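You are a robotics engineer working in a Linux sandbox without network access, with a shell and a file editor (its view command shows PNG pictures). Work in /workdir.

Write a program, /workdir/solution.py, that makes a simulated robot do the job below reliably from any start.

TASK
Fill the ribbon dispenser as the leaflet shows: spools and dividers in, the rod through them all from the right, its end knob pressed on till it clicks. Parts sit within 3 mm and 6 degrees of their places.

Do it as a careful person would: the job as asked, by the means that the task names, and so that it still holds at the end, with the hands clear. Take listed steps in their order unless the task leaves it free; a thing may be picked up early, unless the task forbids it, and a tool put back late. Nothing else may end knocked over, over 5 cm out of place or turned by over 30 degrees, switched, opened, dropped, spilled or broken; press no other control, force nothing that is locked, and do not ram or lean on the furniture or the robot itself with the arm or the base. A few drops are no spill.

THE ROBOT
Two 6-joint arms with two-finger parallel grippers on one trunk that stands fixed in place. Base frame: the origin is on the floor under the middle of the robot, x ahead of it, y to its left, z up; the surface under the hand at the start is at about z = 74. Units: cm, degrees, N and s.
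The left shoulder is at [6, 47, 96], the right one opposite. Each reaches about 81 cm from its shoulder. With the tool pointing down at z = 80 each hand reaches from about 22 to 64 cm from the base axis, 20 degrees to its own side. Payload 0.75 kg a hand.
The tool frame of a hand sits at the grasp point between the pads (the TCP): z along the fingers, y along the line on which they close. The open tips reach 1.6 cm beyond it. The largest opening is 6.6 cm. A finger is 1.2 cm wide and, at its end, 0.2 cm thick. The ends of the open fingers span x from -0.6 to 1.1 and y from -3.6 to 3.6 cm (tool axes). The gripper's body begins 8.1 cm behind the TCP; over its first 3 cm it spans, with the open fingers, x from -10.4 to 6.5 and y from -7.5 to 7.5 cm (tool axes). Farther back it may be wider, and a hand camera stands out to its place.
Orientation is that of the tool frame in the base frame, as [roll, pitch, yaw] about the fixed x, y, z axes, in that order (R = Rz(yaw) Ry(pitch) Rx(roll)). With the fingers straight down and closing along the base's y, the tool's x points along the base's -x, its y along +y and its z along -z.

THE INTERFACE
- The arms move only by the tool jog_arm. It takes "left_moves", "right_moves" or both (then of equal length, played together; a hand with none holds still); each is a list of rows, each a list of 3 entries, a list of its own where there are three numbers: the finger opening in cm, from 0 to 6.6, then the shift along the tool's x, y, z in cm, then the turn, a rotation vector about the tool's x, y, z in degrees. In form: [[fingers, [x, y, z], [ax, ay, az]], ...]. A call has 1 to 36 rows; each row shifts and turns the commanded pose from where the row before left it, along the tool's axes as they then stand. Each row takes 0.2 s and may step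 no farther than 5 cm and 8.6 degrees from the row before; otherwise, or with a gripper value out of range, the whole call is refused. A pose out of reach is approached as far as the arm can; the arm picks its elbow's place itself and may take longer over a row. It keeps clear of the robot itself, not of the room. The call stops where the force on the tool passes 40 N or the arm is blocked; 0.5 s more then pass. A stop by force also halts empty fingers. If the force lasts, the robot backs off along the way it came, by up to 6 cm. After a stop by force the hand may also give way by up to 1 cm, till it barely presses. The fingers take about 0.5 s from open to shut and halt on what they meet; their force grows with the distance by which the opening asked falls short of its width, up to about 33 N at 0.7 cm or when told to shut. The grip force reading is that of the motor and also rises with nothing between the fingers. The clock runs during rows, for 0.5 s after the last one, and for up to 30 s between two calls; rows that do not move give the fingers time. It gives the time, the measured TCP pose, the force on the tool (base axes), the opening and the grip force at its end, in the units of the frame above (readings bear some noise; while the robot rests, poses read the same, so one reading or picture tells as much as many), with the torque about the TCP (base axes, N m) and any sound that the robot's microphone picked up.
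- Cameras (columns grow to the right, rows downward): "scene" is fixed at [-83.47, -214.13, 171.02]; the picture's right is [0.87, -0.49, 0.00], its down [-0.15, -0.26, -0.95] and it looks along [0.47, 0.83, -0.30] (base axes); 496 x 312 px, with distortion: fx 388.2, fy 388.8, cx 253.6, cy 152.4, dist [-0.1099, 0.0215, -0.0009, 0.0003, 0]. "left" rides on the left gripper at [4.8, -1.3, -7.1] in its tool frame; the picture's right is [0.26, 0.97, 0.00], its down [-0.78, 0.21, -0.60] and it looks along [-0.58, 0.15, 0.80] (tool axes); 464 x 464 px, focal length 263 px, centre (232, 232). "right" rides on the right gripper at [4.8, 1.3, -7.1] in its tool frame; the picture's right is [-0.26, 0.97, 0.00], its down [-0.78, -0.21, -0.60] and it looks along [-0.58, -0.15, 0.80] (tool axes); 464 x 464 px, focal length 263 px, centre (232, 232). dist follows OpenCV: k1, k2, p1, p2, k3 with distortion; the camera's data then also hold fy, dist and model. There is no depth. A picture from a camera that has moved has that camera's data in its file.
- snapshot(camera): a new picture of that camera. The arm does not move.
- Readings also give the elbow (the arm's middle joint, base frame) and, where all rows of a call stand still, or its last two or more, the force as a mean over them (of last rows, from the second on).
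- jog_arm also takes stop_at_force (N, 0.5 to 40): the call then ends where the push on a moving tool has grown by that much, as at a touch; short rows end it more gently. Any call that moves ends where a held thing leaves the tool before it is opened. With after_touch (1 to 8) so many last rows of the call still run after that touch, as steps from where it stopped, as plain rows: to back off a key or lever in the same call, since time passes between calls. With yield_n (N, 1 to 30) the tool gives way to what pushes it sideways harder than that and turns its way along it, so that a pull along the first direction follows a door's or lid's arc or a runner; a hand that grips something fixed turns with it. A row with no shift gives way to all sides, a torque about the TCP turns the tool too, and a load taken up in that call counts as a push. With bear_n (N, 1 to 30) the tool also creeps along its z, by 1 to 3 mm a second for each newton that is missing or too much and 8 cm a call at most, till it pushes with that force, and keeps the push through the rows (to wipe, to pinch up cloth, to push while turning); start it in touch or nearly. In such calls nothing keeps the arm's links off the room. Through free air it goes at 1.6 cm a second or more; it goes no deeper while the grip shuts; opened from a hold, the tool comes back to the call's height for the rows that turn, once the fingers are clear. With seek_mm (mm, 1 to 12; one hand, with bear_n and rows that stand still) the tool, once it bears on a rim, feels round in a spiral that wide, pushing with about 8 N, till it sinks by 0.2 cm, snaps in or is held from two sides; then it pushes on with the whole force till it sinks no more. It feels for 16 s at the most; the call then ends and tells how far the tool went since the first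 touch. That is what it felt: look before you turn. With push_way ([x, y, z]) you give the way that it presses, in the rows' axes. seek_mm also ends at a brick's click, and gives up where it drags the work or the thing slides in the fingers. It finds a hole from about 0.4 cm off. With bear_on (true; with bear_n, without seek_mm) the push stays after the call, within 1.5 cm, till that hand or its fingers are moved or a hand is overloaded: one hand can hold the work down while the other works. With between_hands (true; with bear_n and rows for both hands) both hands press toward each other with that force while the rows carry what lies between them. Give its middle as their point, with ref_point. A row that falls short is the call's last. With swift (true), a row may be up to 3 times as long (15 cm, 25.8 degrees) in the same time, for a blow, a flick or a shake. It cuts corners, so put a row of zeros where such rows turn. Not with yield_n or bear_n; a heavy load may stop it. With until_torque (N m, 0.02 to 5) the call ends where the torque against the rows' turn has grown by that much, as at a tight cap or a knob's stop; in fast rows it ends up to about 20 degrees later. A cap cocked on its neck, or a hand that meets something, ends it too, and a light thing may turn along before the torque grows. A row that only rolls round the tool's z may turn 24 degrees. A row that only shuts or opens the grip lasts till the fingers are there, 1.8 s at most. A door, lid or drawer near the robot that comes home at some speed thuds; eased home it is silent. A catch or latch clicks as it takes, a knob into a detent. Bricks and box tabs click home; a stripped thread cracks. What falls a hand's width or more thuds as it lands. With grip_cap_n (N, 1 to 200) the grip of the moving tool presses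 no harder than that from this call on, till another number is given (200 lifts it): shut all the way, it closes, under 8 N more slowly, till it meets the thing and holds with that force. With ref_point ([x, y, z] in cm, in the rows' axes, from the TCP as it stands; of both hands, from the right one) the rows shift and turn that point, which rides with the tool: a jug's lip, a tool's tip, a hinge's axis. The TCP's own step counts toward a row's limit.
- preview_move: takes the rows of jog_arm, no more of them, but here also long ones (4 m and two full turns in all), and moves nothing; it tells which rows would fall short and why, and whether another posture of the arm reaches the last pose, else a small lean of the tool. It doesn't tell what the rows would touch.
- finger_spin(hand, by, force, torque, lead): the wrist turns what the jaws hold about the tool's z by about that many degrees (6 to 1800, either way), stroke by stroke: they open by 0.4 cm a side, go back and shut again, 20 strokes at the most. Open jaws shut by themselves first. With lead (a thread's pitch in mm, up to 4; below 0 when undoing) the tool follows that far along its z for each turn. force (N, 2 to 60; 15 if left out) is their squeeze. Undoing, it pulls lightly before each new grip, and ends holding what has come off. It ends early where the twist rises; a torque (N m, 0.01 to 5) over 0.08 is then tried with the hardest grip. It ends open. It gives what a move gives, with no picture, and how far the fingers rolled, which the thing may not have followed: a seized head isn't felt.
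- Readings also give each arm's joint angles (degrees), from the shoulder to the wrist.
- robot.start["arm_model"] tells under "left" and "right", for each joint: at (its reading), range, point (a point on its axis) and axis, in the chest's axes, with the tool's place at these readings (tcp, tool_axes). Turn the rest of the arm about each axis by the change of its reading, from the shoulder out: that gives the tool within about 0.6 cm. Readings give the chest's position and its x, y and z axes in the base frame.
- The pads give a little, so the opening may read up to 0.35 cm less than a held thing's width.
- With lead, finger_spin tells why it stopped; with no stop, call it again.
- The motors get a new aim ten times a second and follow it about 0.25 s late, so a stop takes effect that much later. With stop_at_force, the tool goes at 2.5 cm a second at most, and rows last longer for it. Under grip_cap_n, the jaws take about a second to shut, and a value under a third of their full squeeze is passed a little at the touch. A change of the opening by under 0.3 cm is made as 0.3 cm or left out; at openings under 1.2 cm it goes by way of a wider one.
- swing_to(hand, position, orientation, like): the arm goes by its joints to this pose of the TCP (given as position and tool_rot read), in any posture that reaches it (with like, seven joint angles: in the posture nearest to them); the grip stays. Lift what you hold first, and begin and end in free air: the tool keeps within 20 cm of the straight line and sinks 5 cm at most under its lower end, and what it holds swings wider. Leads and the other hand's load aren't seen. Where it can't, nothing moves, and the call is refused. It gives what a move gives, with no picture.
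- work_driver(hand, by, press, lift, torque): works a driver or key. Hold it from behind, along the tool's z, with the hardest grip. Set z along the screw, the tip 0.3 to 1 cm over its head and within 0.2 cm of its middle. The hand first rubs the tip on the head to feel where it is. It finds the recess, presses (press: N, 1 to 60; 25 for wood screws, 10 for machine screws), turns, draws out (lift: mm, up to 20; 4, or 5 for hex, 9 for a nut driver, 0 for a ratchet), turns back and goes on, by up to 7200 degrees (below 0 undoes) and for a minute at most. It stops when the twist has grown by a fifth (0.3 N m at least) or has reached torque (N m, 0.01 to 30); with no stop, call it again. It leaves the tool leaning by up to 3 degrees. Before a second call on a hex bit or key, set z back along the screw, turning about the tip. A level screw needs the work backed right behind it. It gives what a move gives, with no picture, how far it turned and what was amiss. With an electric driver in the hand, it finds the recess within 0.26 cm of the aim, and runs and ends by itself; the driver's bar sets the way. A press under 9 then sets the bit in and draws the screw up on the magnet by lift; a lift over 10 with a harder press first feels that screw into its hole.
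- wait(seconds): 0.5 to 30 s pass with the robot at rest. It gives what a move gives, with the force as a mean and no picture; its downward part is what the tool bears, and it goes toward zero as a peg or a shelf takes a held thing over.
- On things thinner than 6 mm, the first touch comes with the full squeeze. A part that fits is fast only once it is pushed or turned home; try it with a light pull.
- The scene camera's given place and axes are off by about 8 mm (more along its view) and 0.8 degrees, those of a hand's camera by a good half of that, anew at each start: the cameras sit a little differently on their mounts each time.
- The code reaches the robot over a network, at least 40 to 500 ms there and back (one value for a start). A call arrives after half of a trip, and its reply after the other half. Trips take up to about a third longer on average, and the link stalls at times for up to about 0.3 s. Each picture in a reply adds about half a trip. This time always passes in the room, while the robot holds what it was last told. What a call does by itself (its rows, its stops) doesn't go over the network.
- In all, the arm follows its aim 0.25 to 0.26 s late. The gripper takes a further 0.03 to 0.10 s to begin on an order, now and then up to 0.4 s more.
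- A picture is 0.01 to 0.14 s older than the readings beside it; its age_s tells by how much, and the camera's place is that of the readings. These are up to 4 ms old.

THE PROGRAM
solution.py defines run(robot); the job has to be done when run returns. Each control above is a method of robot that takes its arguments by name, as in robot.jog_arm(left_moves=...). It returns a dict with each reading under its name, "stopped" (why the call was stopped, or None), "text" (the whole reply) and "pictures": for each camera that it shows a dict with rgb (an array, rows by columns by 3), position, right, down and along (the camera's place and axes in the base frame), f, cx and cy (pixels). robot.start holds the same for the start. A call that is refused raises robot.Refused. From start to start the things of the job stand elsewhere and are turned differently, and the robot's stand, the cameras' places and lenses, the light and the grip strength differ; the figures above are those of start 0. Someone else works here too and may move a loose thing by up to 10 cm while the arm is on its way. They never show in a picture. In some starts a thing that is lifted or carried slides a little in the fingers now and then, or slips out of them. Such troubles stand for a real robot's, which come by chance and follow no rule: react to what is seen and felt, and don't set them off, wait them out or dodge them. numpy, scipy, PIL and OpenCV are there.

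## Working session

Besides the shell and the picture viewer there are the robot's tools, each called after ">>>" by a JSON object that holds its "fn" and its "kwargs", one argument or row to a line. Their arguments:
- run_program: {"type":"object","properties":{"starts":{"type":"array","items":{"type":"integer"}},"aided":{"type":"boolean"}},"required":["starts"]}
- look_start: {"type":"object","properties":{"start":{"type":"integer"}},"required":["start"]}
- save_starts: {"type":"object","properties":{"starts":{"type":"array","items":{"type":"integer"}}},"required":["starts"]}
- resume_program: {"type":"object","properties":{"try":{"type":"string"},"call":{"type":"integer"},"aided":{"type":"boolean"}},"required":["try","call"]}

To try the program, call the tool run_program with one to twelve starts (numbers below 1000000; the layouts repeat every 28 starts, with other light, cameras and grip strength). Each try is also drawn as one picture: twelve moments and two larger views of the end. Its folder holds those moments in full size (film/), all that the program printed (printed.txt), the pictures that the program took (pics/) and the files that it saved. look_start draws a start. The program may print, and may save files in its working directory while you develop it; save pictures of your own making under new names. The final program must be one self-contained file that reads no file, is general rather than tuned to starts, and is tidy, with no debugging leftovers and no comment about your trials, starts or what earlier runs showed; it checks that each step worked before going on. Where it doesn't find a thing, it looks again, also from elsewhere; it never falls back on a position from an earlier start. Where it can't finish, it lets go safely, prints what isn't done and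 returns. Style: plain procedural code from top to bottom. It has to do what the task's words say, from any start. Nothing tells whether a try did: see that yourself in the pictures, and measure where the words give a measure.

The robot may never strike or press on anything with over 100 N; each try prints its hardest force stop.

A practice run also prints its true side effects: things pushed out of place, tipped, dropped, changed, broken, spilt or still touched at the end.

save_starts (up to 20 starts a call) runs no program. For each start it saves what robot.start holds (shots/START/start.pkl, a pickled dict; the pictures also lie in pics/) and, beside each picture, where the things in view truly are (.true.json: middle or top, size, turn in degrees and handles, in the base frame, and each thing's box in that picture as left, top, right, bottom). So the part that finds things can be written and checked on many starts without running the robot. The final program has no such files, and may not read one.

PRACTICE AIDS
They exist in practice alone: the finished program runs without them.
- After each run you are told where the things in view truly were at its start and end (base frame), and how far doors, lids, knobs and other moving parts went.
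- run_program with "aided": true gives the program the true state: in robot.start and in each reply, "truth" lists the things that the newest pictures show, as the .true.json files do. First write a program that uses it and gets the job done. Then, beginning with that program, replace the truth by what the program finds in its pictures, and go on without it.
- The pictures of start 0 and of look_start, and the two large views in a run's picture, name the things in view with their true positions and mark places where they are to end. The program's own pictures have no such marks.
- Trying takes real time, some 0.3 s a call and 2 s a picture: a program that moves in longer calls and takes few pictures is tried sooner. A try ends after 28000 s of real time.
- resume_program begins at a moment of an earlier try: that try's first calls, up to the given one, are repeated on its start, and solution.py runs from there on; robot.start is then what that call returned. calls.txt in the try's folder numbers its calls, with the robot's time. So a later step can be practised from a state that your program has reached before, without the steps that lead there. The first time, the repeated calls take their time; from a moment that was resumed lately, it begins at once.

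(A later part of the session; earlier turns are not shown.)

```bash
cd /workdir && sed -n 60,560p solution.py
```

```text
def step_between(first, second):
    """Shift and rotation vector from one pose to another, in the axes of the first."""
    change = inverse(first) @ second
    return np.r_[change[:3, 3], Rotation.from_matrix(change[:3, :3]).as_rotvec()]


def blend(first, second, part):
    """The pose that lies this part of the straight way from one pose to another."""
    return first @ step_pose(part * step_between(first, second))


def spread(shift, degrees):
    """Covariance of a pose from the standard deviations of its shift and turn."""
    return np.diag(np.r_[np.broadcast_to(shift, 3), np.broadcast_to(degrees, 3) * DEG] ** 2)


def length(vector):
    return np.linalg.norm(vector, axis=-1)


def unit(vector):
    return vector / (length(vector)[..., None] + 1e-12)


# ---------------------------------------------------------------- models of the things

SURFACE_Z = 74.0                # the table's top in the robot's frame
TABLE_Z = -0.9
AXIS_Z = 3.9                    # height of the rod's axis in the holder
FLOOR_Z = 1.2                   # the holder's floor
HALF_LENGTH = 8.7               # of the holder
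SLOTS = {"divider 1": 4.8, "divider 2": 1.6, "divider 3": -1.6, "divider 4": -4.8}
BAYS = {"red": 6.4, "yellow": 3.2, "green": 0.0, "blue": -3.2, "purple": -6.4}
RACK = [(8.8, y) for y in (-15.0, -19.5, -24.0, -28.5)]
CRADLES = [(7.5, 16), (7.5, 24), (7.5, 32), (-3, 24), (-3, 32)]
ROD_REST, KNOB_REST = (-9.1, -31, 2.0), (-7, 15.5, 1.36)
DIVIDER_OUTLINE = np.array([(-3.1, 0), (3.1, 0), (3.1, 4.5), (1.2, 7.8), (-1.2, 7.8), (-3.1, 4.5)])
DIVIDER_MIDDLE = 3.6 * Z
SPOOL_RADIUS, SPOOL_HALF = 2.5, 1.1
KNOB_RADIUS, KNOB_HALF = 1.2, 1.0   # of the rod's head too
ROD_TIP = 19.8                  # from the middle of the rod's head
TIP = np.array([0.33, 0, 1.6])  # the middle of the fingertips in the tool's frame
MOST_FACES = 34

# logarithms of brightness, red / green and blue / green of an upward face, less those of white
COLOURS = {
    "teal": (-0.7, -0.5, 0.03), "brown": (-0.4, 0.23, -0.24), "board": (-0.2, 0.12, -0.18),
    "divider": (-0.35, 0.15, -0.25), "rod": (-0.6, 0.26, -0.28), "knob": (-0.95, 0.3, -0.21),
    "table": (-0.42, -0.03, 0.02), "white": (0.0, 0.0, 0.0), "finger": (-1.5, 0.0, 0.0),
    "hole": (-0.7, 0.0, 0.0), "red": (-0.7, 0.95, 0.04), "yellow": (-0.3, 0.18, -0.95),
    "green": (-0.8, -0.48, -0.35), "blue": (-0.65, -0.21, 0.47), "purple": (-0.5, 0.36, 0.62),
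}
MATERIALS = list(COLOURS)
LOOKS = np.array(list(COLOURS.values()))


def box(x0, x1, y0, y1, z0, z1):
    return np.array([[x, y, z] for x in (x0, x1) for y in (y0, y1) for z in (z0, z1)], float)


def plate(outline, *ys):
    """Corners of an outline in x and z, repeated at each y."""
    return np.array([[x, y, z] for y in ys for x, z in outline], float)


def disc(radius, *ys, z=0.0, sides=32):
    angles = (np.arange(sides) + 0.5) * 2 * np.pi / sides
    return plate(np.c_[radius * np.cos(angles), z + radius * np.sin(angles)], *ys)


def make_shape(solids, spacing=0.25):
    """Face planes and points along the edges of a list of (corners, material) convex solids."""
    planes, edges = [], []
    for number, (corners, _) in enumerate(solids):
        faces = []
        for face in ConvexHull(corners).equations:
            if not any(np.abs(face - known).max() < 1e-4 for known in faces):
                faces.append(face)
        faces = np.array(faces)
        planes.append(faces[np.arange(MOST_FACES) % len(faces)])
        on = (np.abs(corners @ faces[:, :3].T + faces[:, 3]) < 1e-5).astype(int)
        for i, j in zip(*np.nonzero(np.triu(on @ on.T >= 2, 1))):
            run = corners[j] - corners[i]
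            if length(run) < 0.06:
                continue
            sides = faces[np.flatnonzero(on[i] & on[j])[:2], :3].ravel()
            count = max(1, int(length(run) / spacing / (3 if length(run) > 22 else 1)))
            edges += [np.r_[corners[i] + run * (k + 0.5) / count, unit(run), sides, number]
                      for k in range(count)]
    edges = np.array(edges)
    middles = np.array([(corners.min(0) + corners.max(0)) / 2 for corners, _ in solids])
    return Record(
        planes=np.array(planes), middles=middles,
        halves=np.array([np.ptp(corners, axis=0) / 2 for corners, _ in solids]),
        radii=np.array([length(solid[0] - middle).max() for solid, middle in zip(solids, middles)]),
        materials=np.array([MATERIALS.index(material) for _, material in solids]),
        corners=np.vstack([corners for corners, _ in solids]),
        points=edges[:, :3], runs=edges[:, 3:6], sides=edges[:, 6:12].reshape(-1, 2, 3),
        owners=edges[:, 12].astype(int))


def holder_shape():
    angles = np.arange(15, 166, 15) * DEG
    end = [(3.4, FLOOR_Z), *zip(2.6 * np.cos(angles), AXIS_Z + 2.6 * np.sin(angles)), (-3.4, FLOOR_Z)]
    rib = ((0.25, FLOOR_Z), (0.25, 2.88), (0.4, 3.18), (0.75, 3.18), (0.75, FLOOR_Z))
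    solids = [(box(-4, 4, -HALF_LENGTH, HALF_LENGTH, 0, FLOOR_Z), "teal")]
    for s in (1, -1):
        solids += [(plate(end, s * 7.7, s * HALF_LENGTH), "teal"),
                   (disc(0.7, s * 7.69, s * 8.71, z=AXIS_Z, sides=16), "hole"),
                   (box(s * 3.2, s * 3.6, -7.7, 7.7, FLOOR_Z, 2.36), "teal")]
        solids += [(box(s * 1.51, s * 2.0, max(y - 1.34, -7.7), min(y + 1.34, 7.7), FLOOR_Z, 1.89), "brown")
                   for y in BAYS.values()]
        solids += [(np.array([[s * x, slot + t * y, z] for x in (2.63, 3.18) for y, z in rib]), "teal")
                   for slot in SLOTS.values() for t in (1, -1)]
    return make_shape(solids)


def board_shape():
    blocks = [box(-10.25, -7.95, y - 0.5, y + 0.5, 0, 1.55) for y in (-15.05, -28.8)]
    for s in (1, -1):
        for t in (1, -1):
            blocks += [box(s * 1.9, s * 4.89, t * 8.82, t * 9.59, 0, 0.77),
                       box(s * 4.12, s * 4.89, t * 6.6, t * 8.82, 0, 0.77)]
        blocks += [box(x - 2, x + 2, y + s * 0.27, y + s * 0.85, 0, 1.35) for x, y in RACK]
        blocks += [box(x + s * 1.5, x + s * 2, y - 1.5, y + 1.5, 0, 0.68) for x, y in CRADLES]
        blocks += [box(-9.1 + s * 0.5, -9.1 + s * 1.15, y - 0.5, y + 0.5, 1.55, 2.17) for y in (-15.05, -28.8)]
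        blocks += [box(-7 + s * 0.73, -7 + s * 1.22, 14, 17, 0, 0.4)]
    return make_shape([(box(-13, 13, -36, 36, TABLE_Z, 0), "board")] + [(block, "brown") for block in blocks])


def divider_shape():
    """Its origin is the middle of its foot; y runs through it."""
    hole = disc(0.8, -0.21, 0.21, z=AXIS_Z - FLOOR_Z, sides=16)
    return make_shape([(plate(DIVIDER_OUTLINE, -0.2, 0.2), "divider"), (hole, "hole")], 0.15)


@lru_cache(maxsize=None)
def spool_shape(colour):
    """Its origin is its middle; y is its axis, as for the rod and the knob."""
    return make_shape([
        (disc(SPOOL_RADIUS, 0.95, SPOOL_HALF), "white"), (disc(SPOOL_RADIUS, -0.95, -SPOOL_HALF), "white"),
        (disc(2.4, -0.95, 0.95), colour), (disc(1.82, -1.105, 1.105), colour),
        (disc(1.27, -1.11, 1.11), "white"), (disc(0.72, -1.115, 1.115, sides=16), "hole")], 0.15)


def rod_shape():
    shaft = np.r_[disc(0.45, 1, ROD_TIP - 0.55, sides=16), disc(0.19, ROD_TIP, sides=16)]
    return make_shape([(shaft, "rod"), (disc(KNOB_RADIUS, -KNOB_HALF, KNOB_HALF), "knob")], 0.15)


def knob_shape():
    """Its hole opens toward -y."""
    hole = disc(0.6, -KNOB_HALF - 0.01, 0, sides=16)
    return make_shape([(disc(KNOB_RADIUS, -KNOB_HALF, KNOB_HALF), "knob"), (hole, "hole")], 0.1)


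def finger_corners(side, opening):
    """The wedge of one finger and the thicker root behind it, in the tool's frame."""
    wedge = np.r_[box(-0.17, 0.83, 0, 0.15, 1.6, 1.6)[::2], box(-1.97, 1.85, 0.49, 2.4, -3.5, -3.5)[::2]]
    root = np.r_[wedge[4:], box(-2.6, 2.9, 0.55, 2.6, -4.2, -4.2)[::2], box(-2.8, 2.9, 0.6, 2.8, -6.6, -6.6)[::2]]
    return [(part + [0, opening / 2, 0]) * [1, side, 1] for part in (wedge, root)]


def hand_corners(sign, opening):
    """Fingers, rail, both cameras and wrist, in the tool's frame."""
    housing = [(-2.6, -11.4), (-8.8, -8.9), (-10.6, -11.6), (-6.5, -14.2), (-2.6, -13.2)]
    return [*finger_corners(1, opening), *finger_corners(-1, opening), box(-2.6, 2.6, -7.5, 7.5, -11, -7.4),
            box(2.6, 6.3, -1.1, 1.1, -9, -6.3) - 1.3 * sign * Y, plate(housing, -2.4, 2.4),
            box(-3.5, 3.5, -3.5, 3.5, -23.5, -11)]


@lru_cache(maxsize=None)
def hand_shape(sign, opening):
    return make_shape([(corners, "finger") for corners in hand_corners(sign, opening)], 0.4)


@lru_cache(maxsize=None)
def leaflet_shape():
    """Its origin is on the table, under the middle of the page's lower edge."""
    return make_shape([(plate([(0, 0.3), (13.2, 26.9), (19.3, 0.3)], -21, 21), "white")], 0.15)


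def finger_shape(opening):
    shape = make_shape([(finger_corners(side, opening)[0], "finger") for side in (1, -1)], 0.1)
    ends = shape.points[:, 2] > -2.2
    for name in ("points", "runs", "sides", "owners"):
        setattr(shape, name, getattr(shape, name)[ends])
    return shape


def make_thing(name, shape, where, lost=False):
    return Record(name=name, shape=shape, pose=where, lost=lost)


def is_divider(thing):
    return thing.name in SLOTS


def size_of(thing):
    """Radius and half the length of a round thing."""
    return (SPOOL_RADIUS, SPOOL_HALF) if thing.name in BAYS else (KNOB_RADIUS, KNOB_HALF)


def corners_of(thing):
    return apply(thing.pose, thing.shape.corners)


def gap(first, second, most=3.0):
    """The free distance between two things, or a little less; below zero where they overlap."""
    for one, other in ((first, second), (second, first)):
        shape, into = other.shape, inverse(other.pose) @ one.pose
        apart = length(np.maximum(np.abs(apply(into, one.shape.middles)[:, None] - shape.middles) - shape.halves, 0))
        close = apart < one.shape.radii[:, None] + most
        if not close.any():
            break
        points, solids = apply(into, one.shape.points[close.any(1)[one.shape.owners]]), np.flatnonzero(close.any(0))
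        outside = (np.abs(points[:, None] - shape.middles[solids]) - shape.halves[solids]).max(2)
        point, solid = np.nonzero(outside < most)
        planes = shape.planes[solids[solid]]
        heights = np.einsum("nfk,nk->nf", planes[..., :3], points[point]) + planes[..., 3]
        most = heights.max(1).min(initial=most)
    return most


# ---------------------------------------------------------------- fitting models to pictures

def make_view(picture):
    """A picture without lens distortion, with its colour features; the camera's pose comes later."""
    rgb = np.asarray(picture["rgb"]).astype(np.float32)
    focal = np.array([picture["f"], picture.get("fy", picture["f"])], float)
    centre = np.array([picture["cx"], picture["cy"]], float) - 0.5
    if picture.get("dist") is not None:
        lens = np.array([[focal[0], 0, centre[0]], [0, focal[1], centre[1]], [0, 0, 1]])
        rgb = cv2.undistort(rgb, lens, np.array(picture["dist"], float))
    logs = np.log(cv2.GaussianBlur(rgb, (0, 0), 0.6) + 10)
    features = np.dstack([np.log(np.exp(logs).mean(2)), logs[..., 0] - logs[..., 1], logs[..., 2] - logs[..., 1]])
    return Record(rgb=rgb, features=features, focal=focal, centre=centre, pose=np.eye(4),
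                  size=np.array(rgb.shape[1::-1]), free=np.ones(rgb.shape[:2], np.uint8),
                  white=np.array([np.percentile(features[..., 0], 97), 0.02, -0.11]), likeness={})


def project(view, points):
    local = apply(inverse(view.pose), points)
    return local[..., :2] / np.maximum(local[..., 2:], 0.1) * view.focal + view.centre, local[..., 2]


def rays_through(view, pixels):
    flat = (np.asarray(pixels, float) - view.centre) / view.focal
    return unit(np.c_[flat, np.ones(len(flat))]) @ view.pose[:3, :3].T


def on_level(view, pixels, z):
    """Where the rays through these pixels meet a level plane."""
    rays = rays_through(view, pixels)
    return view.pose[:3, 3] + rays * ((z - view.pose[2, 3]) / np.minimum(rays[:, 2], -1e-3))[:, None]


def sample(image, pixels):
    """The image at these pixels, between pixels too; zero outside it."""
    grid = pixels.reshape(-1, pixels.shape[-2], 2).astype(np.float32)
    values = cv2.remap(image, grid[..., 0], grid[..., 1], cv2.INTER_LINEAR)
    return values.reshape(pixels.shape[:-1] + image.shape[2:])


def hide(view, corners, margin):
    """Leave the outline of a convex solid out of all fits in this picture."""
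    pixels, depth = project(view, corners)
    if (depth > 0.3).sum() >= 3:
        outline = cv2.convexHull(pixels[depth > 0.3].clip(-5000, 5000).round().astype(np.int32))
        cv2.fillConvexPoly(view.free, outline, 0)
        cv2.polylines(view.free, [outline], True, 0, 2 * margin + 1)


def cast(things, origin, rays):
    """Distance, number, material and normal of the first solid on each ray; -1 where there is none."""
    distance = np.full(len(rays), np.inf)
    solid, material = np.full((2, len(rays)), -1)
    normal = np.zeros((len(rays), 3))
    first = 0
    for thing in things:
        shape, axes = thing.shape, thing.pose[:3, :3]
        start, ways = apply(inverse(thing.pose), origin), rays @ axes
        ahead = ways @ (shape.middles - start).T
        ray, part = np.nonzero(length(shape.middles - start) ** 2 - ahead ** 2 < shape.radii ** 2)
        slope = np.einsum("nfk,nk->nf", shape.planes[part, :, :3], ways[ray])
        reach = -(shape.planes @ np.r_[start, 1])[part] / np.where(np.abs(slope) < 1e-9, 1e-9, slope)
        enter = np.where(slope < 0, reach, -np.inf)
        face, enter = enter.argmax(1), enter.max(1)
        hit = (enter > 0) & (enter < np.where(slope >= 0, reach, np.inf).min(1)) & (enter < distance[ray])
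        order = np.flatnonzero(hit)[np.argsort(-enter[hit])]
        ray, part = ray[order], part[order]
        distance[ray], solid[ray], material[ray] = enter[order], first + part, shape.materials[part]
        normal[ray] = shape.planes[part, face[order], :3] @ axes.T
        first += len(shape.radii)
    return distance, solid, material, normal


def visible_edges(view, movers, others):
    """The edge points of the movers that the view should show, and the colour step across each."""
    eye = view.pose[:3, 3]
    firsts = np.cumsum([0] + [len(thing.shape.radii) for thing in movers])
    points = np.vstack([apply(thing.pose, thing.shape.points) for thing in movers])
    runs = np.vstack([thing.shape.runs @ thing.pose[:3, :3].T for thing in movers])
    sides = np.vstack([thing.shape.sides @ thing.pose[:3, :3].T for thing in movers])
    owners = np.concatenate([thing.shape.owners + first for thing, first in zip(movers, firsts)])
    facing = np.einsum("nsk,nk->ns", sides, eye - points) > 0
    smooth = (sides[:, 0] * sides[:, 1]).sum(1) > 0.85
    pixels, depth = project(view, points)
    keep = np.where(smooth, facing.sum(1) == 1, facing.any(1)) & (depth > 1)
    keep &= ((pixels > 3) & (pixels < view.size - 4)).all(1)
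    keep &= sample(view.free, pixels.clip(0, view.size)) > 0
    keep = np.flatnonzero(keep)
    keep = keep[np.sort(np.unique(pixels[keep] // 2 @ [1, 1000], return_index=True)[1])]
    points, pixels, owners = points[keep], pixels[keep], owners[keep]
    along = unit(project(view, points + 0.01 * runs[keep])[0] - pixels)
    across = along[:, ::-1] * [-1, 1]
    rays = rays_through(view, np.vstack([pixels, pixels - 1.2 * across, pixels + 1.2 * across]))
    distance, solid, material, normal = (
        found.reshape(3, len(points), *found.shape[1:]) for found in cast(movers + others, eye, rays))
    keep = (distance[0] > length(points - eye) - 0.05) & (solid[1:] == owners).any(0)
    alike = material[1] == material[2]
    crease = alike & ((normal[1] * normal[2]).sum(1) > 0.85)
    keep &= ~(crease & np.isclose(distance[1], distance[2], atol=1))
    looks = LOOKS[np.where(material < 0, MATERIALS.index("table"), material)]
    looks[..., 0] -= 0.45 * (1 - normal[..., 2].clip(0, 1)) * (material >= 0)
    step = looks[2] - looks[1]
    vague = (material[1:] == MATERIALS.index("hole")).any(0)
    vague |= (np.abs(step[:, 0]) < 0.35) & (length(step[:, 1:]) < 0.12)
    step[:, 0] = np.where(np.abs(step[:, 0]) < 0.35, 0, 0.35 * step[:, 0])
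    return Record(points=points[keep], pixels=pixels[keep], across=across[keep], vague=vague[keep],
                  step=unit(step[keep]), outline=(material[1:] < 0).any(0)[keep],
                  weight=np.where(vague | alike, 0.35, 1.0)[keep])


def edge_score(edges, change):
    """How well changes of the features across the edges agree with the expected ones, 0 to 1."""
    change = change * np.float32([0.35, 1, 1])
    agreed = (change * edges.step[:, None]).sum(-1)
    agreed = agreed * np.clip(1.6 * agreed / (length(change) + 1e-6), 0, 1)
    agreed = np.where(edges.vague[:, None], np.abs(change[..., 0]), agreed)
    return agreed / (agreed + 0.05)


def match_edges(view, edges, reach):
    """The offset of the best picture edge within reach of each model edge, and its weight."""
    offsets = np.arange(-reach - 1.5, reach + 1.6, 0.5)
    grid = edges.pixels[:, None] + offsets[:, None] * edges.across[:, None]
    features, rgb = sample(view.features, grid), sample(view.rgb, grid)
    slope = length(rgb[:, 2:] - rgb[:, :-2])
    before, middle, after = slope[:, 1:-3], slope[:, 2:-2], slope[:, 3:-1]
    offsets, grid = offsets[3:-3], grid[:, 3:-3]
    score = edge_score(edges, features[:, 6:] - features[:, :-6]) * middle / (middle + 6)
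    score *= (middle >= after) & (middle > before) & (sample(view.free, grid) > 0)
    score *= ((grid > 2) & (grid < view.size - 3)).all(-1)
    best = np.arange(len(score)), (score * np.exp(-0.5 * (offsets / reach) ** 2)).argmax(1)
    bend = np.minimum(before[best] - 2 * middle[best] + after[best], -1e-6)
    return offsets[best[1]] + 0.25 * (before[best] - after[best]) / bend, score[best] * (score[best] > 0.1)


def agreement(scores, misses):
    """From 0 to 1, how well picture edges of these scores bear out model edges so many pixels away."""
    return np.minimum(2 * scores, 1) * np.exp(-0.5 * (misses / 0.7) ** 2)


def pixel_motion(view, points, pivot):
    """How the pixels of points move with a small step of the pivot that carries them."""
    local = apply(inverse(view.pose), points)
    lens = np.zeros((len(points), 2, 3))
    lens[:, 0, 0] = lens[:, 1, 1] = 1
    lens[:, :, 2] = -local[:, :2] / local[:, 2:]
    shift = lens * view.focal[:, None] / local[:, 2, None, None] @ view.pose[:3, :3].T @ pivot[:3, :3]
    return np.concatenate([shift, np.cross(apply(inverse(pivot), points)[:, None], shift)], axis=2)


def carried(things, motion):
    return [make_thing(thing.name, thing.shape, motion @ thing.pose) for thing in things]


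def coarse_steps(sights, pivot, covariance):
    """A few promising steps of the pivot within its uncertainty, by a narrowing random search."""
    random = np.random.default_rng(0)
    root = np.linalg.cholesky(covariance + 1e-12 * np.eye(6))
    tracks = []
    for view, movers, others in sights:
        edges = visible_edges(view, movers, others)
        chance = edges.weight * random.random(len(edges.weight)) ** 0.5
        some = np.argsort(-chance)[:260]
        if len(some) >= 8:
            edges = Record(**{name: values[some] for name, values in vars(edges).items()})
            tracks.append((view, edges, pixel_motion(view, edges.points, pivot) @ root))
    if not tracks:
        return [np.zeros(6)]
    flow = np.vstack([track[2].reshape(-1, 6) for track in tracks])
    strength, ways = np.linalg.eigh(2 * flow.T @ flow / len(flow))
    strength = np.sqrt(strength.clip(1e-6))
    if strength.max() < 1.2:
        return [np.zeros(6)]
    kept, width = np.zeros((1, 6)), 1.2 * strength.max()
    while True:
        blur = np.clip(width / 5, 1, 4)
        tries = kept[np.arange(500) % len(kept)]
        tries = np.r_[kept, tries + random.normal(size=(500, 6)) * np.minimum(width / strength, 1.1) @ ways.T]
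        total = -0.3 * (tries ** 2).sum(1)
        for view, edges, motion in tracks:
            soft = cv2.GaussianBlur(view.features, (0, 0), blur * 0.7)
            grid = edges.pixels[:, None] + np.einsum("npk,tk->ntp", motion, tries)
            gap = blur * edges.across[:, None]
            score = edge_score(edges, sample(soft, grid + gap) - sample(soft, grid - gap))
            inside = (sample(view.free, grid + gap) > 0) & (sample(view.free, grid - gap) > 0)
            total += edges.weight @ np.where(inside, score, 0.15)
        width *= 0.5
        kept = []
        for good in tries[np.argsort(-total)[:60]]:
            if len(kept) < 6 and all(length((good - other) @ ways * strength) > max(width, 2) for other in kept):
                kept.append(good)
        kept = np.array(kept)
        if width < 1:
            return list(kept[:3] @ root.T)


def refine(sights, pivot, covariance, step, reaches):
    """Move the pivot's things onto the picture edges near them."""
    prior = np.linalg.inv(covariance + 1e-12 * np.eye(6))
    fit = Record(step=step, information=np.zeros((6, 6)), support=0.0, share=0.0)
    for reach in reaches:
        moved = pivot @ step_pose(fit.step)
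        rows = []
        for view, movers, others in sights:
            edges = visible_edges(view, carried(movers, moved @ inverse(pivot)), others)
            if len(edges.points) >= 4:
                slopes = np.einsum("np,npk->nk", edges.across, pixel_motion(view, edges.points, moved))
                rows.append((slopes, *match_edges(view, edges, reach), edges.weight))
        if not rows:
            break
        slopes, offsets, scores, weights = (np.concatenate(column) for column in zip(*rows))
        change = np.zeros(6)
        for scale in (reach, reach / 2, reach / 3, reach / 4, reach / 4):
            misses = offsets - slopes @ change
            trust = 0.5 * scores * weights / (1 + (misses / scale) ** 2) ** 2
            fit.information = slopes.T @ (slopes * trust[:, None])
            change = np.linalg.solve(fit.information + prior, slopes.T @ (trust * offsets) - prior @ fit.step)
        fit.step = step_between(pivot, moved @ step_pose(change))
        fit.support = weights @ agreement(scores, misses)
        fit.share = fit.support / weights.sum()
    fit.merit = fit.support * fit.share - 0.5 * fit.step @ prior @ fit.step
    return fit


def align(sights, pivot, covariance):
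    """The step of the pivot that best lays its things on the pictures.

    Each sight is (view, things that move with the pivot, things that only hide them).
    """
    fits = [refine(sights, pivot, covariance, step, (4, 3)) for step in coarse_steps(sights, pivot, covariance)]
    return refine(sights, pivot, covariance, max(fits, key=lambda fit: fit.merit).step, (3, 2, 2))


# ---------------------------------------------------------------- searching pictures

def likeness(view, material):
    """For each pixel, from -1 to 1, how much it looks like a material; zero where it is hidden."""
    if material not in view.likeness:
        light, tint = view.features[..., 0] - view.white[0], view.features[..., 1:] - view.white[1:]
        strength, wanted = length(tint), np.array(COLOURS[material])
        if material == "hole":
            like = 0 * light
        elif material == "white":
            like = np.minimum((light + 0.4) / 0.2, (0.16 - strength) / 0.08)
        else:
            aside = np.arccos(np.clip(unit(tint) @ unit(wanted[1:]), -1, 1)) / DEG
            like = np.minimum((22 - aside) / 8, (strength / length(wanted[1:]) - 0.45) / 0.15)
            like = np.minimum(like, (wanted[0] + 0.5 - light) / 0.1 if material == "knob" else (light + 1.9) / 0.2)
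        view.likeness[material] = (like.clip(-1, 1) * view.free).astype(np.float32)
    return view.likeness[material]


def patches(view, material, least=8):
    """The middles of the patches of a material in the picture, largest first."""
    mask = cv2.morphologyEx(np.uint8(likeness(view, material) > 0), cv2.MORPH_CLOSE, np.ones((5, 5)))
    _, _, sizes, middles = cv2.connectedComponentsWithStats(mask)
    areas = sizes[1:, cv2.CC_STAT_AREA]
    return middles[1:][np.argsort(-areas)[:(areas >= least).sum()]]


def blobs(view, material):
    """The middles of the solid blobs of a material in the picture, thickest first."""
    depth = cv2.GaussianBlur(likeness(view, material), (0, 0), 4.5)
    rows, columns = np.nonzero((depth == cv2.dilate(depth, np.ones((17, 17)))) & (depth > 0.1))
    return np.c_[columns, rows][np.argsort(-depth[rows, columns])]


def cover(view, thing, shifts, cell, others):
    """For each shift of a thing, the area on which the picture agrees with it, less that on which it does not."""
    eye, corners = view.pose[:3, 3], corners_of(thing)
    middle = (corners.min(0) + corners.max(0)) / 2
    right = unit(np.cross(middle - eye, view.pose[:3, 1]))
    span = np.arange(-1.2, 1.2, cell / length(corners - middle).max()) * length(corners - middle).max()
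    grid = np.array(list(product(span, span))) @ [right, unit(np.cross(middle - eye, right))]
    rays = unit(middle + grid - eye)
```

```bash
cd /workdir && sed -n 560,1080p solution.py
```

```text
    rays = unit(middle + grid - eye)
    distance, solid, material, _ = cast([thing] + others, eye, rays)
    total = np.zeros(len(shifts))
    for kind in set(material[(solid >= 0) & (solid < len(thing.shape.radii))]):
        mine = (material == kind) & (solid < len(thing.shape.radii))
        pixels = project(view, eye + rays[mine] * distance[mine, None] + shifts[:, None])[0]
        agree = sample(likeness(view, MATERIALS[kind]), pixels.clip(-9, 9999)).sum(1)
        total += agree * (0.3 if MATERIALS[kind] == "white" else 1)
    return total * cell ** 2


def search(views, shape, poses, reach, cell, others=()):
    """Each pose, shifted on its level to where the thing fits best, with its score; the best come first."""
    span = np.arange(-reach, reach + 0.01, cell)
    shifts = np.array(list(product(span, span, [0])))
    found = []
    for where in poses:
        total = sum(cover(view, make_thing("", shape, where), shifts, cell, list(others)) for view in views)
        found.append((total.max(), shifted(where, shifts[total.argmax()])))
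    return sorted(found, key=lambda hit: -hit[0])


# ---------------------------------------------------------------- moving the arms

UPPER_ARM, FOREARM, HAND, ELBOW_BEND = 30.6, 30.0, 19.98, 11.22
JOINTS_FROM = np.array([-150, -80, 27, -125, 15, -165])
JOINTS_TO = np.array([150, 66, 160, 125, 118, 165])
FRICTION = np.array([0.3, 0.6, 0.42, 0.15, 0.1, 0.2])   # degrees by which moving joints trail
COMPLIANCE = np.array([0.75, 0.22, 0.27, 0.95, 0.5, 1.5])   # degrees per N m
WIDE_OPEN = 6.6


def make_arm(robot, side):
    """An arm. Its joints count like those of the left one; base and offsets turn readings into true poses."""
    start = robot.start
    arm = Record(
        side=side, sign=1 if side == "left" else -1,
        shoulder=np.add(start["arm_model"][side]["point"][1], start["chest position"]),
        base=pose(), offsets=np.zeros(6), doubt=np.zeros((12, 12)), calibrated=False,
        opening=WIDE_OPEN, held=None, hold=None, grip=None,
        lag=np.c_[np.zeros(6), FRICTION], lag_doubt=np.tile(np.diag([0.5, 0.1]) ** 2, (6, 1, 1)))
    take_reading(arm, start)
    arm.command = forward(arm, arm.joints)
    arm.mount = arm.told_mount = inverse(arm.command) @ camera_pose(start["pictures"][side])
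    return arm


def camera_pose(picture):
    axes = np.c_[picture["right"], picture["down"], picture["along"]]
    return pose(picture["position"], Rotation.from_matrix(axes).as_matrix())


def links(arm, joints):
    """The poses of forearm (at the elbow) and tool in the robot's frame."""
    plane = turn(Z, -joints[0])
    elbow = arm.shoulder + UPPER_ARM * (plane @ turn(Y, joints[1] + ELBOW_BEND))[:, 2]
    forearm = plane @ turn(Y, joints[1] + joints[2]) @ turn(Z, -joints[3])
    axes = forearm @ turn(Y, joints[4]) @ turn(Z, -joints[5])
    return pose(elbow, forearm), pose(elbow + FOREARM * forearm[:, 2] + HAND * axes[:, 2], axes)


def forward(arm, joints):
    return links(arm, joints)[1]


def backward(arm, tool):
    """The joints, elbow up, for a pose in the robot's frame; the arm is straight if that is too far."""
    wrist = tool[:3, 3] - HAND * tool[:3, 2] - arm.shoulder
    far = length(wrist)
    swing, lean = -np.arctan2(wrist[1], wrist[0]) / DEG, np.arctan2(length(wrist[:2]), wrist[2]) / DEG
    bend = (UPPER_ARM ** 2 - FOREARM ** 2) * np.array([1, -1])
    upper, fore = np.arccos(np.clip((far ** 2 + bend) / (2 * far * np.array([UPPER_ARM, FOREARM])), -1, 1)) / DEG
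    axes = (turn(Z, -swing) @ turn(Y, lean + fore)).T @ tool[:3, :3]
    wrist_joints = (-np.arctan2(axes[1, 2], axes[0, 2]), np.arccos(np.clip(axes[2, 2], -1, 1)),
                    -np.arctan2(axes[2, 1], -axes[2, 0]))
    return np.r_[swing, lean - upper - ELBOW_BEND, upper + fore + ELBOW_BEND, np.array(wrist_joints) / DEG]


def slopes_of(arm, joints):
    """The tool's step for one degree of each joint."""
    tool = forward(arm, joints)
    return np.array([step_between(tool, forward(arm, joints + 0.01 * one)) / 0.01 for one in np.eye(6)]).T


def tool_pose(arm, joints=None):
    """The true pose of the tool in the board's frame."""
    return arm.base @ forward(arm, (arm.joints if joints is None else joints) + arm.offsets)


def joints_for(arm, tool):
    return backward(arm, inverse(arm.base) @ tool) - arm.offsets


def reserve(joints):
    """By how many degrees these joints stay inside the ranges where the arm works well."""
    return min((joints - JOINTS_FROM).min(), (JOINTS_TO - joints).min())


def take_reading(arm, reply):
    """Joints that agree with both the joint readings and the finer reading of the tool."""
    side = arm.side
    joints = np.delete(reply[side + "_joint angles"], 2) * [arm.sign, 1, 1, arm.sign, 1, arm.sign]
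    axes = Rotation.from_euler("xyz", reply[side + "_tool_rot"], degrees=True).as_matrix()
    weights = np.repeat([5, 1 / DEG], 3)
    slopes = slopes_of(arm, joints) * weights[:, None]
    miss = step_between(forward(arm, joints), pose(reply[side + "_position"], axes)) * weights
    arm.joints = joints + np.linalg.solve(slopes.T @ slopes + np.eye(6), slopes.T @ miss)
    arm.width, arm.force = reply[side + "_gripper_width"], np.array(reply[side + "_force"])
    carry_along(arm)


def carry_along(arm):
    if arm.held is not None:
        arm.held.pose = tool_pose(arm) @ arm.hold


def send(job, aims, **options):
    """Play rows of commanded joints, given by side; returns why it stopped, or None."""
    rows, commands = {}, {}
    for side, joints in aims.items():
        arm, rows[side + "_moves"] = job.arms[side], []
        commands[side] = arm.command
        for aim in joints:
            command = commands[side] if aim is None else forward(arm, aim)
            step = step_between(commands[side], command).round(9)
            rows[side + "_moves"].append([arm.opening, step[:3].tolist(), (step[3:] / DEG).tolist()])
            commands[side] = command
    try:
        reply = job.robot.jog_arm(**rows, **options)
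    except job.robot.Refused as refusal:
        raise Trouble(f"a move was refused: {refusal}") from refusal
    job.clicked |= any(sound in str(reply.get("heard")) for sound in ("snap", "click"))
    for arm in job.arms.values():
        take_reading(arm, reply)
    for side, command in commands.items():
        arm = job.arms[side]
        arm.command = forward(arm, arm.joints) if "measured one" in (reply["stopped"] or "") else command
    for arm in job.arms.values():
        check_hold(arm)
    return reply["stopped"]


def check_hold(arm):
    """Raise Dropped if the fingers have closed on nothing."""
    if arm.held is not None and arm.width < 0.3 * arm.grip.width:
        thing, arm.held = arm.held, None
        thing.lost = True
        raise Dropped(f"the {thing.name} slipped out of the {arm.side} hand")


def learn_lag(arm, miss, way, moved):
    """Kalman step for the sag and the friction of each joint."""
    arm.lag_doubt[:, 0, 0] += 0.03 ** 2 + (0.012 * moved) ** 2
    slopes = np.c_[np.ones(6), -way]
    shared = np.einsum("jab,jb->ja", arm.lag_doubt, slopes)
    gain = shared / ((shared * slopes).sum(1) + (0.15 / np.maximum(np.abs(way), 0.1)) ** 2)[:, None]
    arm.lag += gain * miss[:, None]
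    arm.lag[:, 1] = arm.lag[:, 1].clip(0.03, 1.5)
    arm.lag_doubt -= gain[:, :, None] * shared[:, None]


def follow(job, arm, path, rests=0, touching=False, **options):
    """Follow rows of joints, leading each joint by its friction; returns why it stopped, or None."""
    for first in range(0, len(path), 33):
        rows, start = np.array(path[first:first + 33]), tool_pose(arm)[:3, 3]
        padded = np.r_[[arm.joints] * 3, rows, rows[-1:]]
        ways = ((padded[4:] - padded[:-4]) / 0.15).clip(-1, 1)
        aims = rows - arm.lag[:, 0] + arm.lag[:, 1] * ways
        aimed = backward(arm, arm.command)
        lead_in = joint_path(arm, aimed, aims[0], ease=False)[:-1][:2]
        stopped = send(job, {arm.side: [*lead_in, *aims] + [None] * rests}, **options)
        miss = arm.joints - rows[-1]
        if stopped or np.abs(miss).max() > 4 and not touching:
            line = [a + (b - a) * part for a, b in zip([aimed, *aims], aims) for part in np.linspace(0, 1, 9)]
            places = np.array([forward(arm, aim)[:3, 3] for aim in line])
            nearest = line[length(places - forward(arm, arm.joints)[:3, 3]).argmin()]
            arm.command = forward(arm, nearest if stopped else arm.joints - arm.lag[:, 0])
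            arm.lag_doubt[:, 0, 0] += 0.3 ** 2
            return stopped or "the arm fell short"
        if not touching:
            learn_lag(arm, miss, ways[-1], length(tool_pose(arm)[:3, 3] - start))
    return None


def eased(count):
    """Parts of a way of so many full rows, with a gentle start and end."""
    speeds = np.minimum(np.minimum(np.arange(1, count + 4), np.arange(count + 3, 0, -1) ** 1.4 * 0.6), 3)
    return np.cumsum(speeds) / speeds.sum()


def reaching(arm, joints, place):
    """These joints, with shoulder and elbow changed to bring the tool to a place in the robot's frame."""
    for _ in range(3):
        miss = apply(inverse(forward(arm, joints)), place)
        if length(miss) < 0.3:
            break
        slopes = slopes_of(arm, joints)[:3, :3]
        change = np.linalg.solve(slopes.T @ slopes + 0.01 * np.eye(3), slopes.T @ miss).clip(-15, 15)
        joints = np.r_[(joints[:3] + change).clip(JOINTS_FROM[:3] - 3, JOINTS_TO[:3] + 3), joints[3:]]
    return joints


def joint_path(arm, start, end, ease=True):
    """Rows between two sets of joints on which the wrist turns evenly and the tool keeps to a straight line."""
    places = np.linspace(forward(arm, start)[:3, 3], forward(arm, end)[:3, 3], 7)
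    knots = np.array([reaching(arm, joints, place) for joints, place in zip(np.linspace(start, end, 7), places)])
    tools = [forward(arm, joints) for joints in knots]
    steps = np.array([step_between(*pair) for pair in zip(tools, tools[1:])])
    rows = 6 * max(length(steps[:, :3]).max() / 3.4, length(steps[:, 3:]).max() / DEG / 6)
    count = max(1, int(np.ceil(rows)))
    parts = eased(count) if ease else np.arange(1, count + 1) / count
    return list(np.array([np.interp(parts, np.linspace(0, 1, 7), column) for column in knots.T]).T)


def line_path(arm, start, goal, pace):
    """Rows on the straight way of the tool, at about this many cm a row."""
    step = step_between(start, goal)
    rows = max(length(step[:3]) / pace, length(step[3:]) / DEG / 4)
    parts = eased(int(np.ceil(rows))) if rows > 2 else (0.6, 1)
    path = [joints_for(arm, blend(start, goal, part)) for part in parts]
    if min(map(reserve, path)) < -7:
        raise Trouble(f"the {arm.side} arm cannot reach that far")
    return path


def slide(job, arm, goal, pace=1.0, **options):
    """Move the tool straight to a pose; returns why it stopped, or None."""
    return follow(job, arm, line_path(arm, tool_pose(arm), goal, pace), **options)


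def miss_at(arm, goal, point):
    """How far a point of the tool is from where it is at the goal, and the tool's turn from there."""
    tool = tool_pose(arm)
    return apply(tool, point) - apply(goal, point), length(step_between(goal, tool)[3:]) / DEG


def settle(job, arm, goal, within=0.12, point=TIP, tries=6):
    """Correct the tool till a point of it is so near its place along each axis; tells if nothing was in the way."""
    lag, misses = arm.lag.copy(), []
    while True:
        shift, angle = miss_at(arm, goal, point)
        misses.append(length(shift.clip((-np.inf, -np.inf, 0))))
        if (np.abs(shift) < within).all() and angle < 0.8:
            return True
        stuck = len(misses) > 2 and min(misses[-2:]) > 0.4 and misses[-1] > 0.7 * misses[-2]
        if stuck or len(misses) > tries or slide(job, arm, goal, 0.5):
            break
    if misses[-1] > 0.4:
        arm.lag = lag
        arm.lag_doubt[:, 0, 0] += 0.2 ** 2
    return misses[-1] <= 0.4


def press(job, pushes):
    """Have each tool, given as (arm, pose, force), push from that pose with that force."""
    aims = {}
    for arm, tool, force in pushes:
        lead = COMPLIANCE * (force @ tool[:3, :3] @ slopes_of(arm, arm.joints)[:3]) / DEG / 100
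        aim = joints_for(arm, tool) - arm.lag[:, 0] + lead + arm.lag[:, 1] * (lead / 0.5).clip(-1, 1)
        aims[arm.side] = np.linspace(backward(arm, arm.command), aim, 6)[1:]
    return send(job, aims)


def set_fingers(job, arm, opening):
    arm.opening = opening
    send(job, {arm.side: [None, None]})


# ---------------------------------------------------------------- keeping clear

@lru_cache(maxsize=None)
def forearm_shape():
    return make_shape([(box(-4, 4, -4, 4, -4, FOREARM), "finger")], 0.6)


def arm_things(arm, joints, opening):
    forearm, tool = links(arm, joints + arm.offsets)
    return [make_thing("hand", hand_shape(arm.sign, round(opening, 1)), arm.base @ tool),
            make_thing("forearm", forearm_shape(), arm.base @ forearm)]


def other_arm(job, arm):
    return job.arms["right" if arm.side == "left" else "left"]


def besides(job, *names):
    """The things whose places are known, except the named ones."""
    return [thing for name, thing in job.things.items() if name not in names and not thing.lost]


def obstacles(job, arm, but=(), arms_give_way=False):
    """All that this arm must keep clear of, except the named things and, if so told, an idle other arm."""
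    other = other_arm(job, arm)
    things = [thing for thing in besides(job, *but) if thing is not arm.held] + job.room
    return things + ([] if arms_give_way and not other.held else arm_things(other, other.joints, other.width))


def clearance(moving, things, least=-9.0, most=3.0):
    """The least gap between moving things and others; the search ends once it is under least."""
    for first, second in product(moving, things):
        most = gap(first, second, most)
        if most < least:
            break
    return most


def load_at(arm, joints):
    """The arm and what it holds."""
    moving = arm_things(arm, joints, arm.width)
    return moving + ([make_thing("load", arm.held.shape, moving[0].pose @ arm.hold)] if arm.held else [])


def is_free(arm, path, things, margin):
    """Whether a path keeps the margin, or near its ends at least what they have."""
    ends = [clearance(load_at(arm, joints), things, most=margin) for joints in (path[0], path[-1])]
    places = np.array([forward(arm, joints)[:3, 3] for joints in path])
    needs = [end + margin / 7 * length(places - place) for end, place in zip(ends, places[[0, -1]])]
    needs = np.minimum(np.min(needs, axis=0), margin) - 0.1
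    return all(clearance(load_at(arm, path[row]), things, needs[row], margin) >= needs[row]
               for first in (2, 0, 1, 3) for row in range(first, len(path), 4))


def displaced(arm, joints, by):
    """Joints that hold the tool so far from there, nearer the shoulder where the reach is short."""
    tool = shifted(tool_pose(arm, joints), by)
    inward = length(by) * unit((apply(arm.base, arm.shoulder) - tool[:3, 3]) * [1, 1, 0])
    choices = [joints_for(arm, shifted(tool, part * inward)) for part in (0, 0.3, 0.7, -0.3)]
    return next((choice for choice in choices if reserve(choice) > -3), joints)


def detours(arm, start, end):
    """Stops on the way between two sets of joints: none, low ones before the holder, high ones, and then any."""
    yield []
    if arm.held:
        for up, x, joints in product((1, 2.5, 4), (-6, -9), (end, start)):
            yield [displaced(arm, joints, (x - tool_pose(arm, joints)[0, 3], 0, up))]
    for up, down in ((0, 3), (3, 0), (3, 3), (0, 6), (6, 0), (6, 6), (10, 10), (17, 17)):
        yield [displaced(arm, start, up * Z), displaced(arm, end, down * Z)]
    for up in (6, 14):
        yield [displaced(arm, start, up * Z), np.array([0, -5, 100, 0, 80, 0.0]), displaced(arm, end, up * Z)]
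    for first, last in np.random.default_rng(0).uniform((-9, -8, 1), (5, 8, 12), (40, 2, 3)):
        yield [displaced(arm, start, first), displaced(arm, end, last)]


def route(job, arm, end):
    """Rows to these joints that keep clear of everything, or None."""
    things, start = obstacles(job, arm), arm.joints
    for margin in (1.8, 1.0, 0.5):
        for detour in detours(arm, start, end):
            stops = [start, *detour, end]
            legs = [leg for leg in zip(stops, stops[1:]) if np.abs(leg[0] - leg[1]).max() > 0.05]
            path = [start] + [joints for leg in legs for joints in joint_path(arm, *leg)]
            if is_free(arm, path, things, margin):
                return path[1:]
    return None


def travel(job, arm, goal):
    """Take the tool through free air to a pose."""
    end = joints_for(arm, goal)
    if reserve(end) < -3:
        raise Trouble(f"the {arm.side} arm cannot reach that far")
    for _ in range(3):
        path = route(job, arm, end)
        if path is None:
            raise Trouble(f"the {arm.side} arm has no free way")
        stopped = follow(job, arm, path, rests=1)
        if not stopped:
            return
    raise Trouble(f"the {arm.side} arm was stopped: {stopped}")


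def park(job, arm):
    go_near(job, arm, pinch((-8, 30 * arm.sign, 16), -Z, Y))


def go_near(job, arm, goal):
    shift, angle = miss_at(arm, goal, TIP)
    if length(shift) > 1.5 or angle > 5:
        travel(job, arm, goal)


def is_in_way(job, arm, *goals):
    """Whether the other arm stands where this one is to go."""
    other = other_arm(job, arm)
    moving = [part for goal in goals for part in load_at(arm, joints_for(arm, goal))]
    return clearance(moving, load_at(other, other.joints), 2.5) < 2.5


def make_room(job, arm, *goals):
    if not other_arm(job, arm).held and is_in_way(job, arm, *goals):
        park(job, other_arm(job, arm))


# ---------------------------------------------------------------- seeing

def take_view(job, arm):
    """A new picture of a hand's camera, placed as the arm's model has it, with the hands left out."""
    picture = job.robot.snapshot(camera=arm.side)["pictures"][arm.side]
    arm.joints = backward(arm, camera_pose(picture) @ inverse(arm.told_mount))
    carry_along(arm)
    view, other = make_view(picture), other_arm(job, arm)
    view.pose = tool_pose(arm) @ arm.mount
    for corners in hand_corners(arm.sign, arm.width)[:4]:
        hide(view, apply(tool_pose(arm), corners), 3)
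    for corners in hand_corners(other.sign, other.width):
        hide(view, apply(tool_pose(other), corners), 3)
    return view


def calibrate_camera(job, arm):
    """Find how the camera sits on its hand from the fingers in its pictures."""
    sights = []
    for opening in (2.6, WIDE_OPEN):
        set_fingers(job, arm, opening)
        view = make_view(job.robot.snapshot(camera=arm.side)["pictures"][arm.side])
        view.pose = arm.told_mount
        sights.append((view, [make_thing("fingers", finger_shape(arm.width), pose())], []))
    fit = align(sights, arm.told_mount, spread(0.4, 0.4))
    if fit.share < 0.5:
        return False
    arm.mount = arm.told_mount @ inverse(step_pose(fit.step))
    return True


def look(job, arm):
    """A picture located against board and holder, which may have been shifted since the last one."""
    view = take_view(job, arm)
    view.located = (learn_place(job, arm, view, np.r_[[0.01] * 3, [0] * 3, [0.02] * 6], 0.45, 50)
                    or learn_place(job, arm, view, np.r_[1, 1, 0.1, 0, 0, 1.5 * DEG, [0.1] * 6], 0.58, 100))
    measure_light(job, view)
    return view


def learn_place(job, arm, view, drift, share, support):
    """A Kalman step learns the arm's errors from a view if enough of the kit's edges fit; tells if they did."""
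    tool, doubt = tool_pose(arm), arm.doubt + np.diag(drift ** 2)
    back = tool[:3, :3].T
    slopes = np.c_[np.block([[back, back @ np.cross(np.eye(3), tool[:3, 3]).T], [0 * back, back]]),
                   slopes_of(arm, arm.joints + arm.offsets)]
    prior = slopes @ doubt @ slopes.T + spread(0.05, 0.15)
    kit = [job.things["board"], job.things["holder"]]
    fit = align([(view, kit, besides(job, "board", "holder"))], tool, prior)
    if fit.share < share or fit.support < support:
        return False
    gain = doubt @ slopes.T @ np.linalg.inv(prior)
    change = gain @ step_between(step_pose(fit.step), pose())
    arm.base, arm.offsets = step_pose(change[:6]) @ arm.base, arm.offsets + change[6:]
    arm.doubt = doubt - gain @ (prior - np.linalg.inv(np.linalg.inv(prior) + fit.information)) @ gain.T
    view.pose = tool @ inverse(step_pose(fit.step)) @ arm.mount
    carry_along(arm)
    return True


def measure_light(job, view):
    """Take brightness and tint of white from those of the board."""
    spots = np.array(list(product(np.arange(-12, 13, 2), np.arange(-35, 36, 2), [0])))
    pixels, depth = project(view, spots)
    pixels = pixels[(depth > 1) & (sample(view.free, pixels.clip(-9, 9999)) > 0)]
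    if len(pixels) > 20:
        view.white = np.median(sample(view.features, pixels), axis=0) - COLOURS["board"]


def fit_thing(job, thing, views, doubt, pivot=None):
    """Fit a thing to pictures without changing it; the doubt is about the pivot's axes."""
    pivot = thing.pose if pivot is None else pivot
    fit = align([(view, [thing], besides(job, thing.name) + [job.deck]) for view in views], pivot, doubt)
    fit.pose = pivot @ step_pose(fit.step) @ inverse(pivot) @ thing.pose
    return fit


def locate(job, thing, views, doubt, pivot=None):
    """Bring a thing's pose up to date; tells if it was seen near where it was thought to be."""
    fit = fit_thing(job, thing, views, doubt, pivot)
    if fit.share < 0.6:
        wide = fit_thing(job, thing, views, 9 * doubt, pivot)
        fit = wide if wide.merit > 1.2 * fit.merit else fit
    seen = fit.share > 0.42 and fit.support > 15
    if seen:
        thing.pose = fit.pose
    return seen


def middle_of(thing):
    return apply(thing.pose, (thing.shape.corners.min(0) + thing.shape.corners.max(0)) / 2)


def locate_held(job, arm, views, slack=1.0):
    """Find how a thing lies in the fingers."""
    doubt = spread(np.array([0.25, 0.06, 0.25]) * slack, np.array([1.2, 4, 1.2]) * slack)
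    seen = locate(job, arm.held, views, doubt, tool_pose(arm) @ pose(TIP))
    arm.hold = inverse(tool_pose(arm)) @ arm.held.pose
    return seen


def relocate(job, thing, views):
    """Locate a thing again, be it at rest or in a hand."""
    for arm in job.arms.values():
        if arm.held is thing:
            return locate_held(job, arm, views)
    angle = min(4, 18 / np.ptp(thing.shape.corners, axis=0).max())
    doubt = spread((0.25, 0.25, 0.06 if views[-1].located else 0.2), (angle / 2, angle / 2, angle))
    return locate(job, thing, views, doubt, pose(middle_of(thing)))


def locate_holder(job, views):
    """The holder has a little play between its stops."""
    holder = job.things["holder"]
    if locate(job, holder, views, spread((0.06, 0.06, 1e-3), (1e-3, 1e-3, 0.3))):
        holder.pose = pose(holder.pose[:3, 3] * [1, 1, 0], turn(Z, yaw_of(holder.pose)))


def yaw_of(frame):
    return np.arctan2(frame[1, 0], frame[0, 0]) / DEG


def aimed(arm, target, yaw, tilt, distance):
    """A pose whose camera has the target at this distance, in the part of the picture below the fingers."""
    axes = turn(Z, yaw) @ turn(Y, 180 - tilt)
    sight = unit(np.array([-0.33, 0.09 * arm.sign, 0.94]))
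    return pose(target - axes @ (arm.mount[:3, 3] + distance * sight), axes)
```

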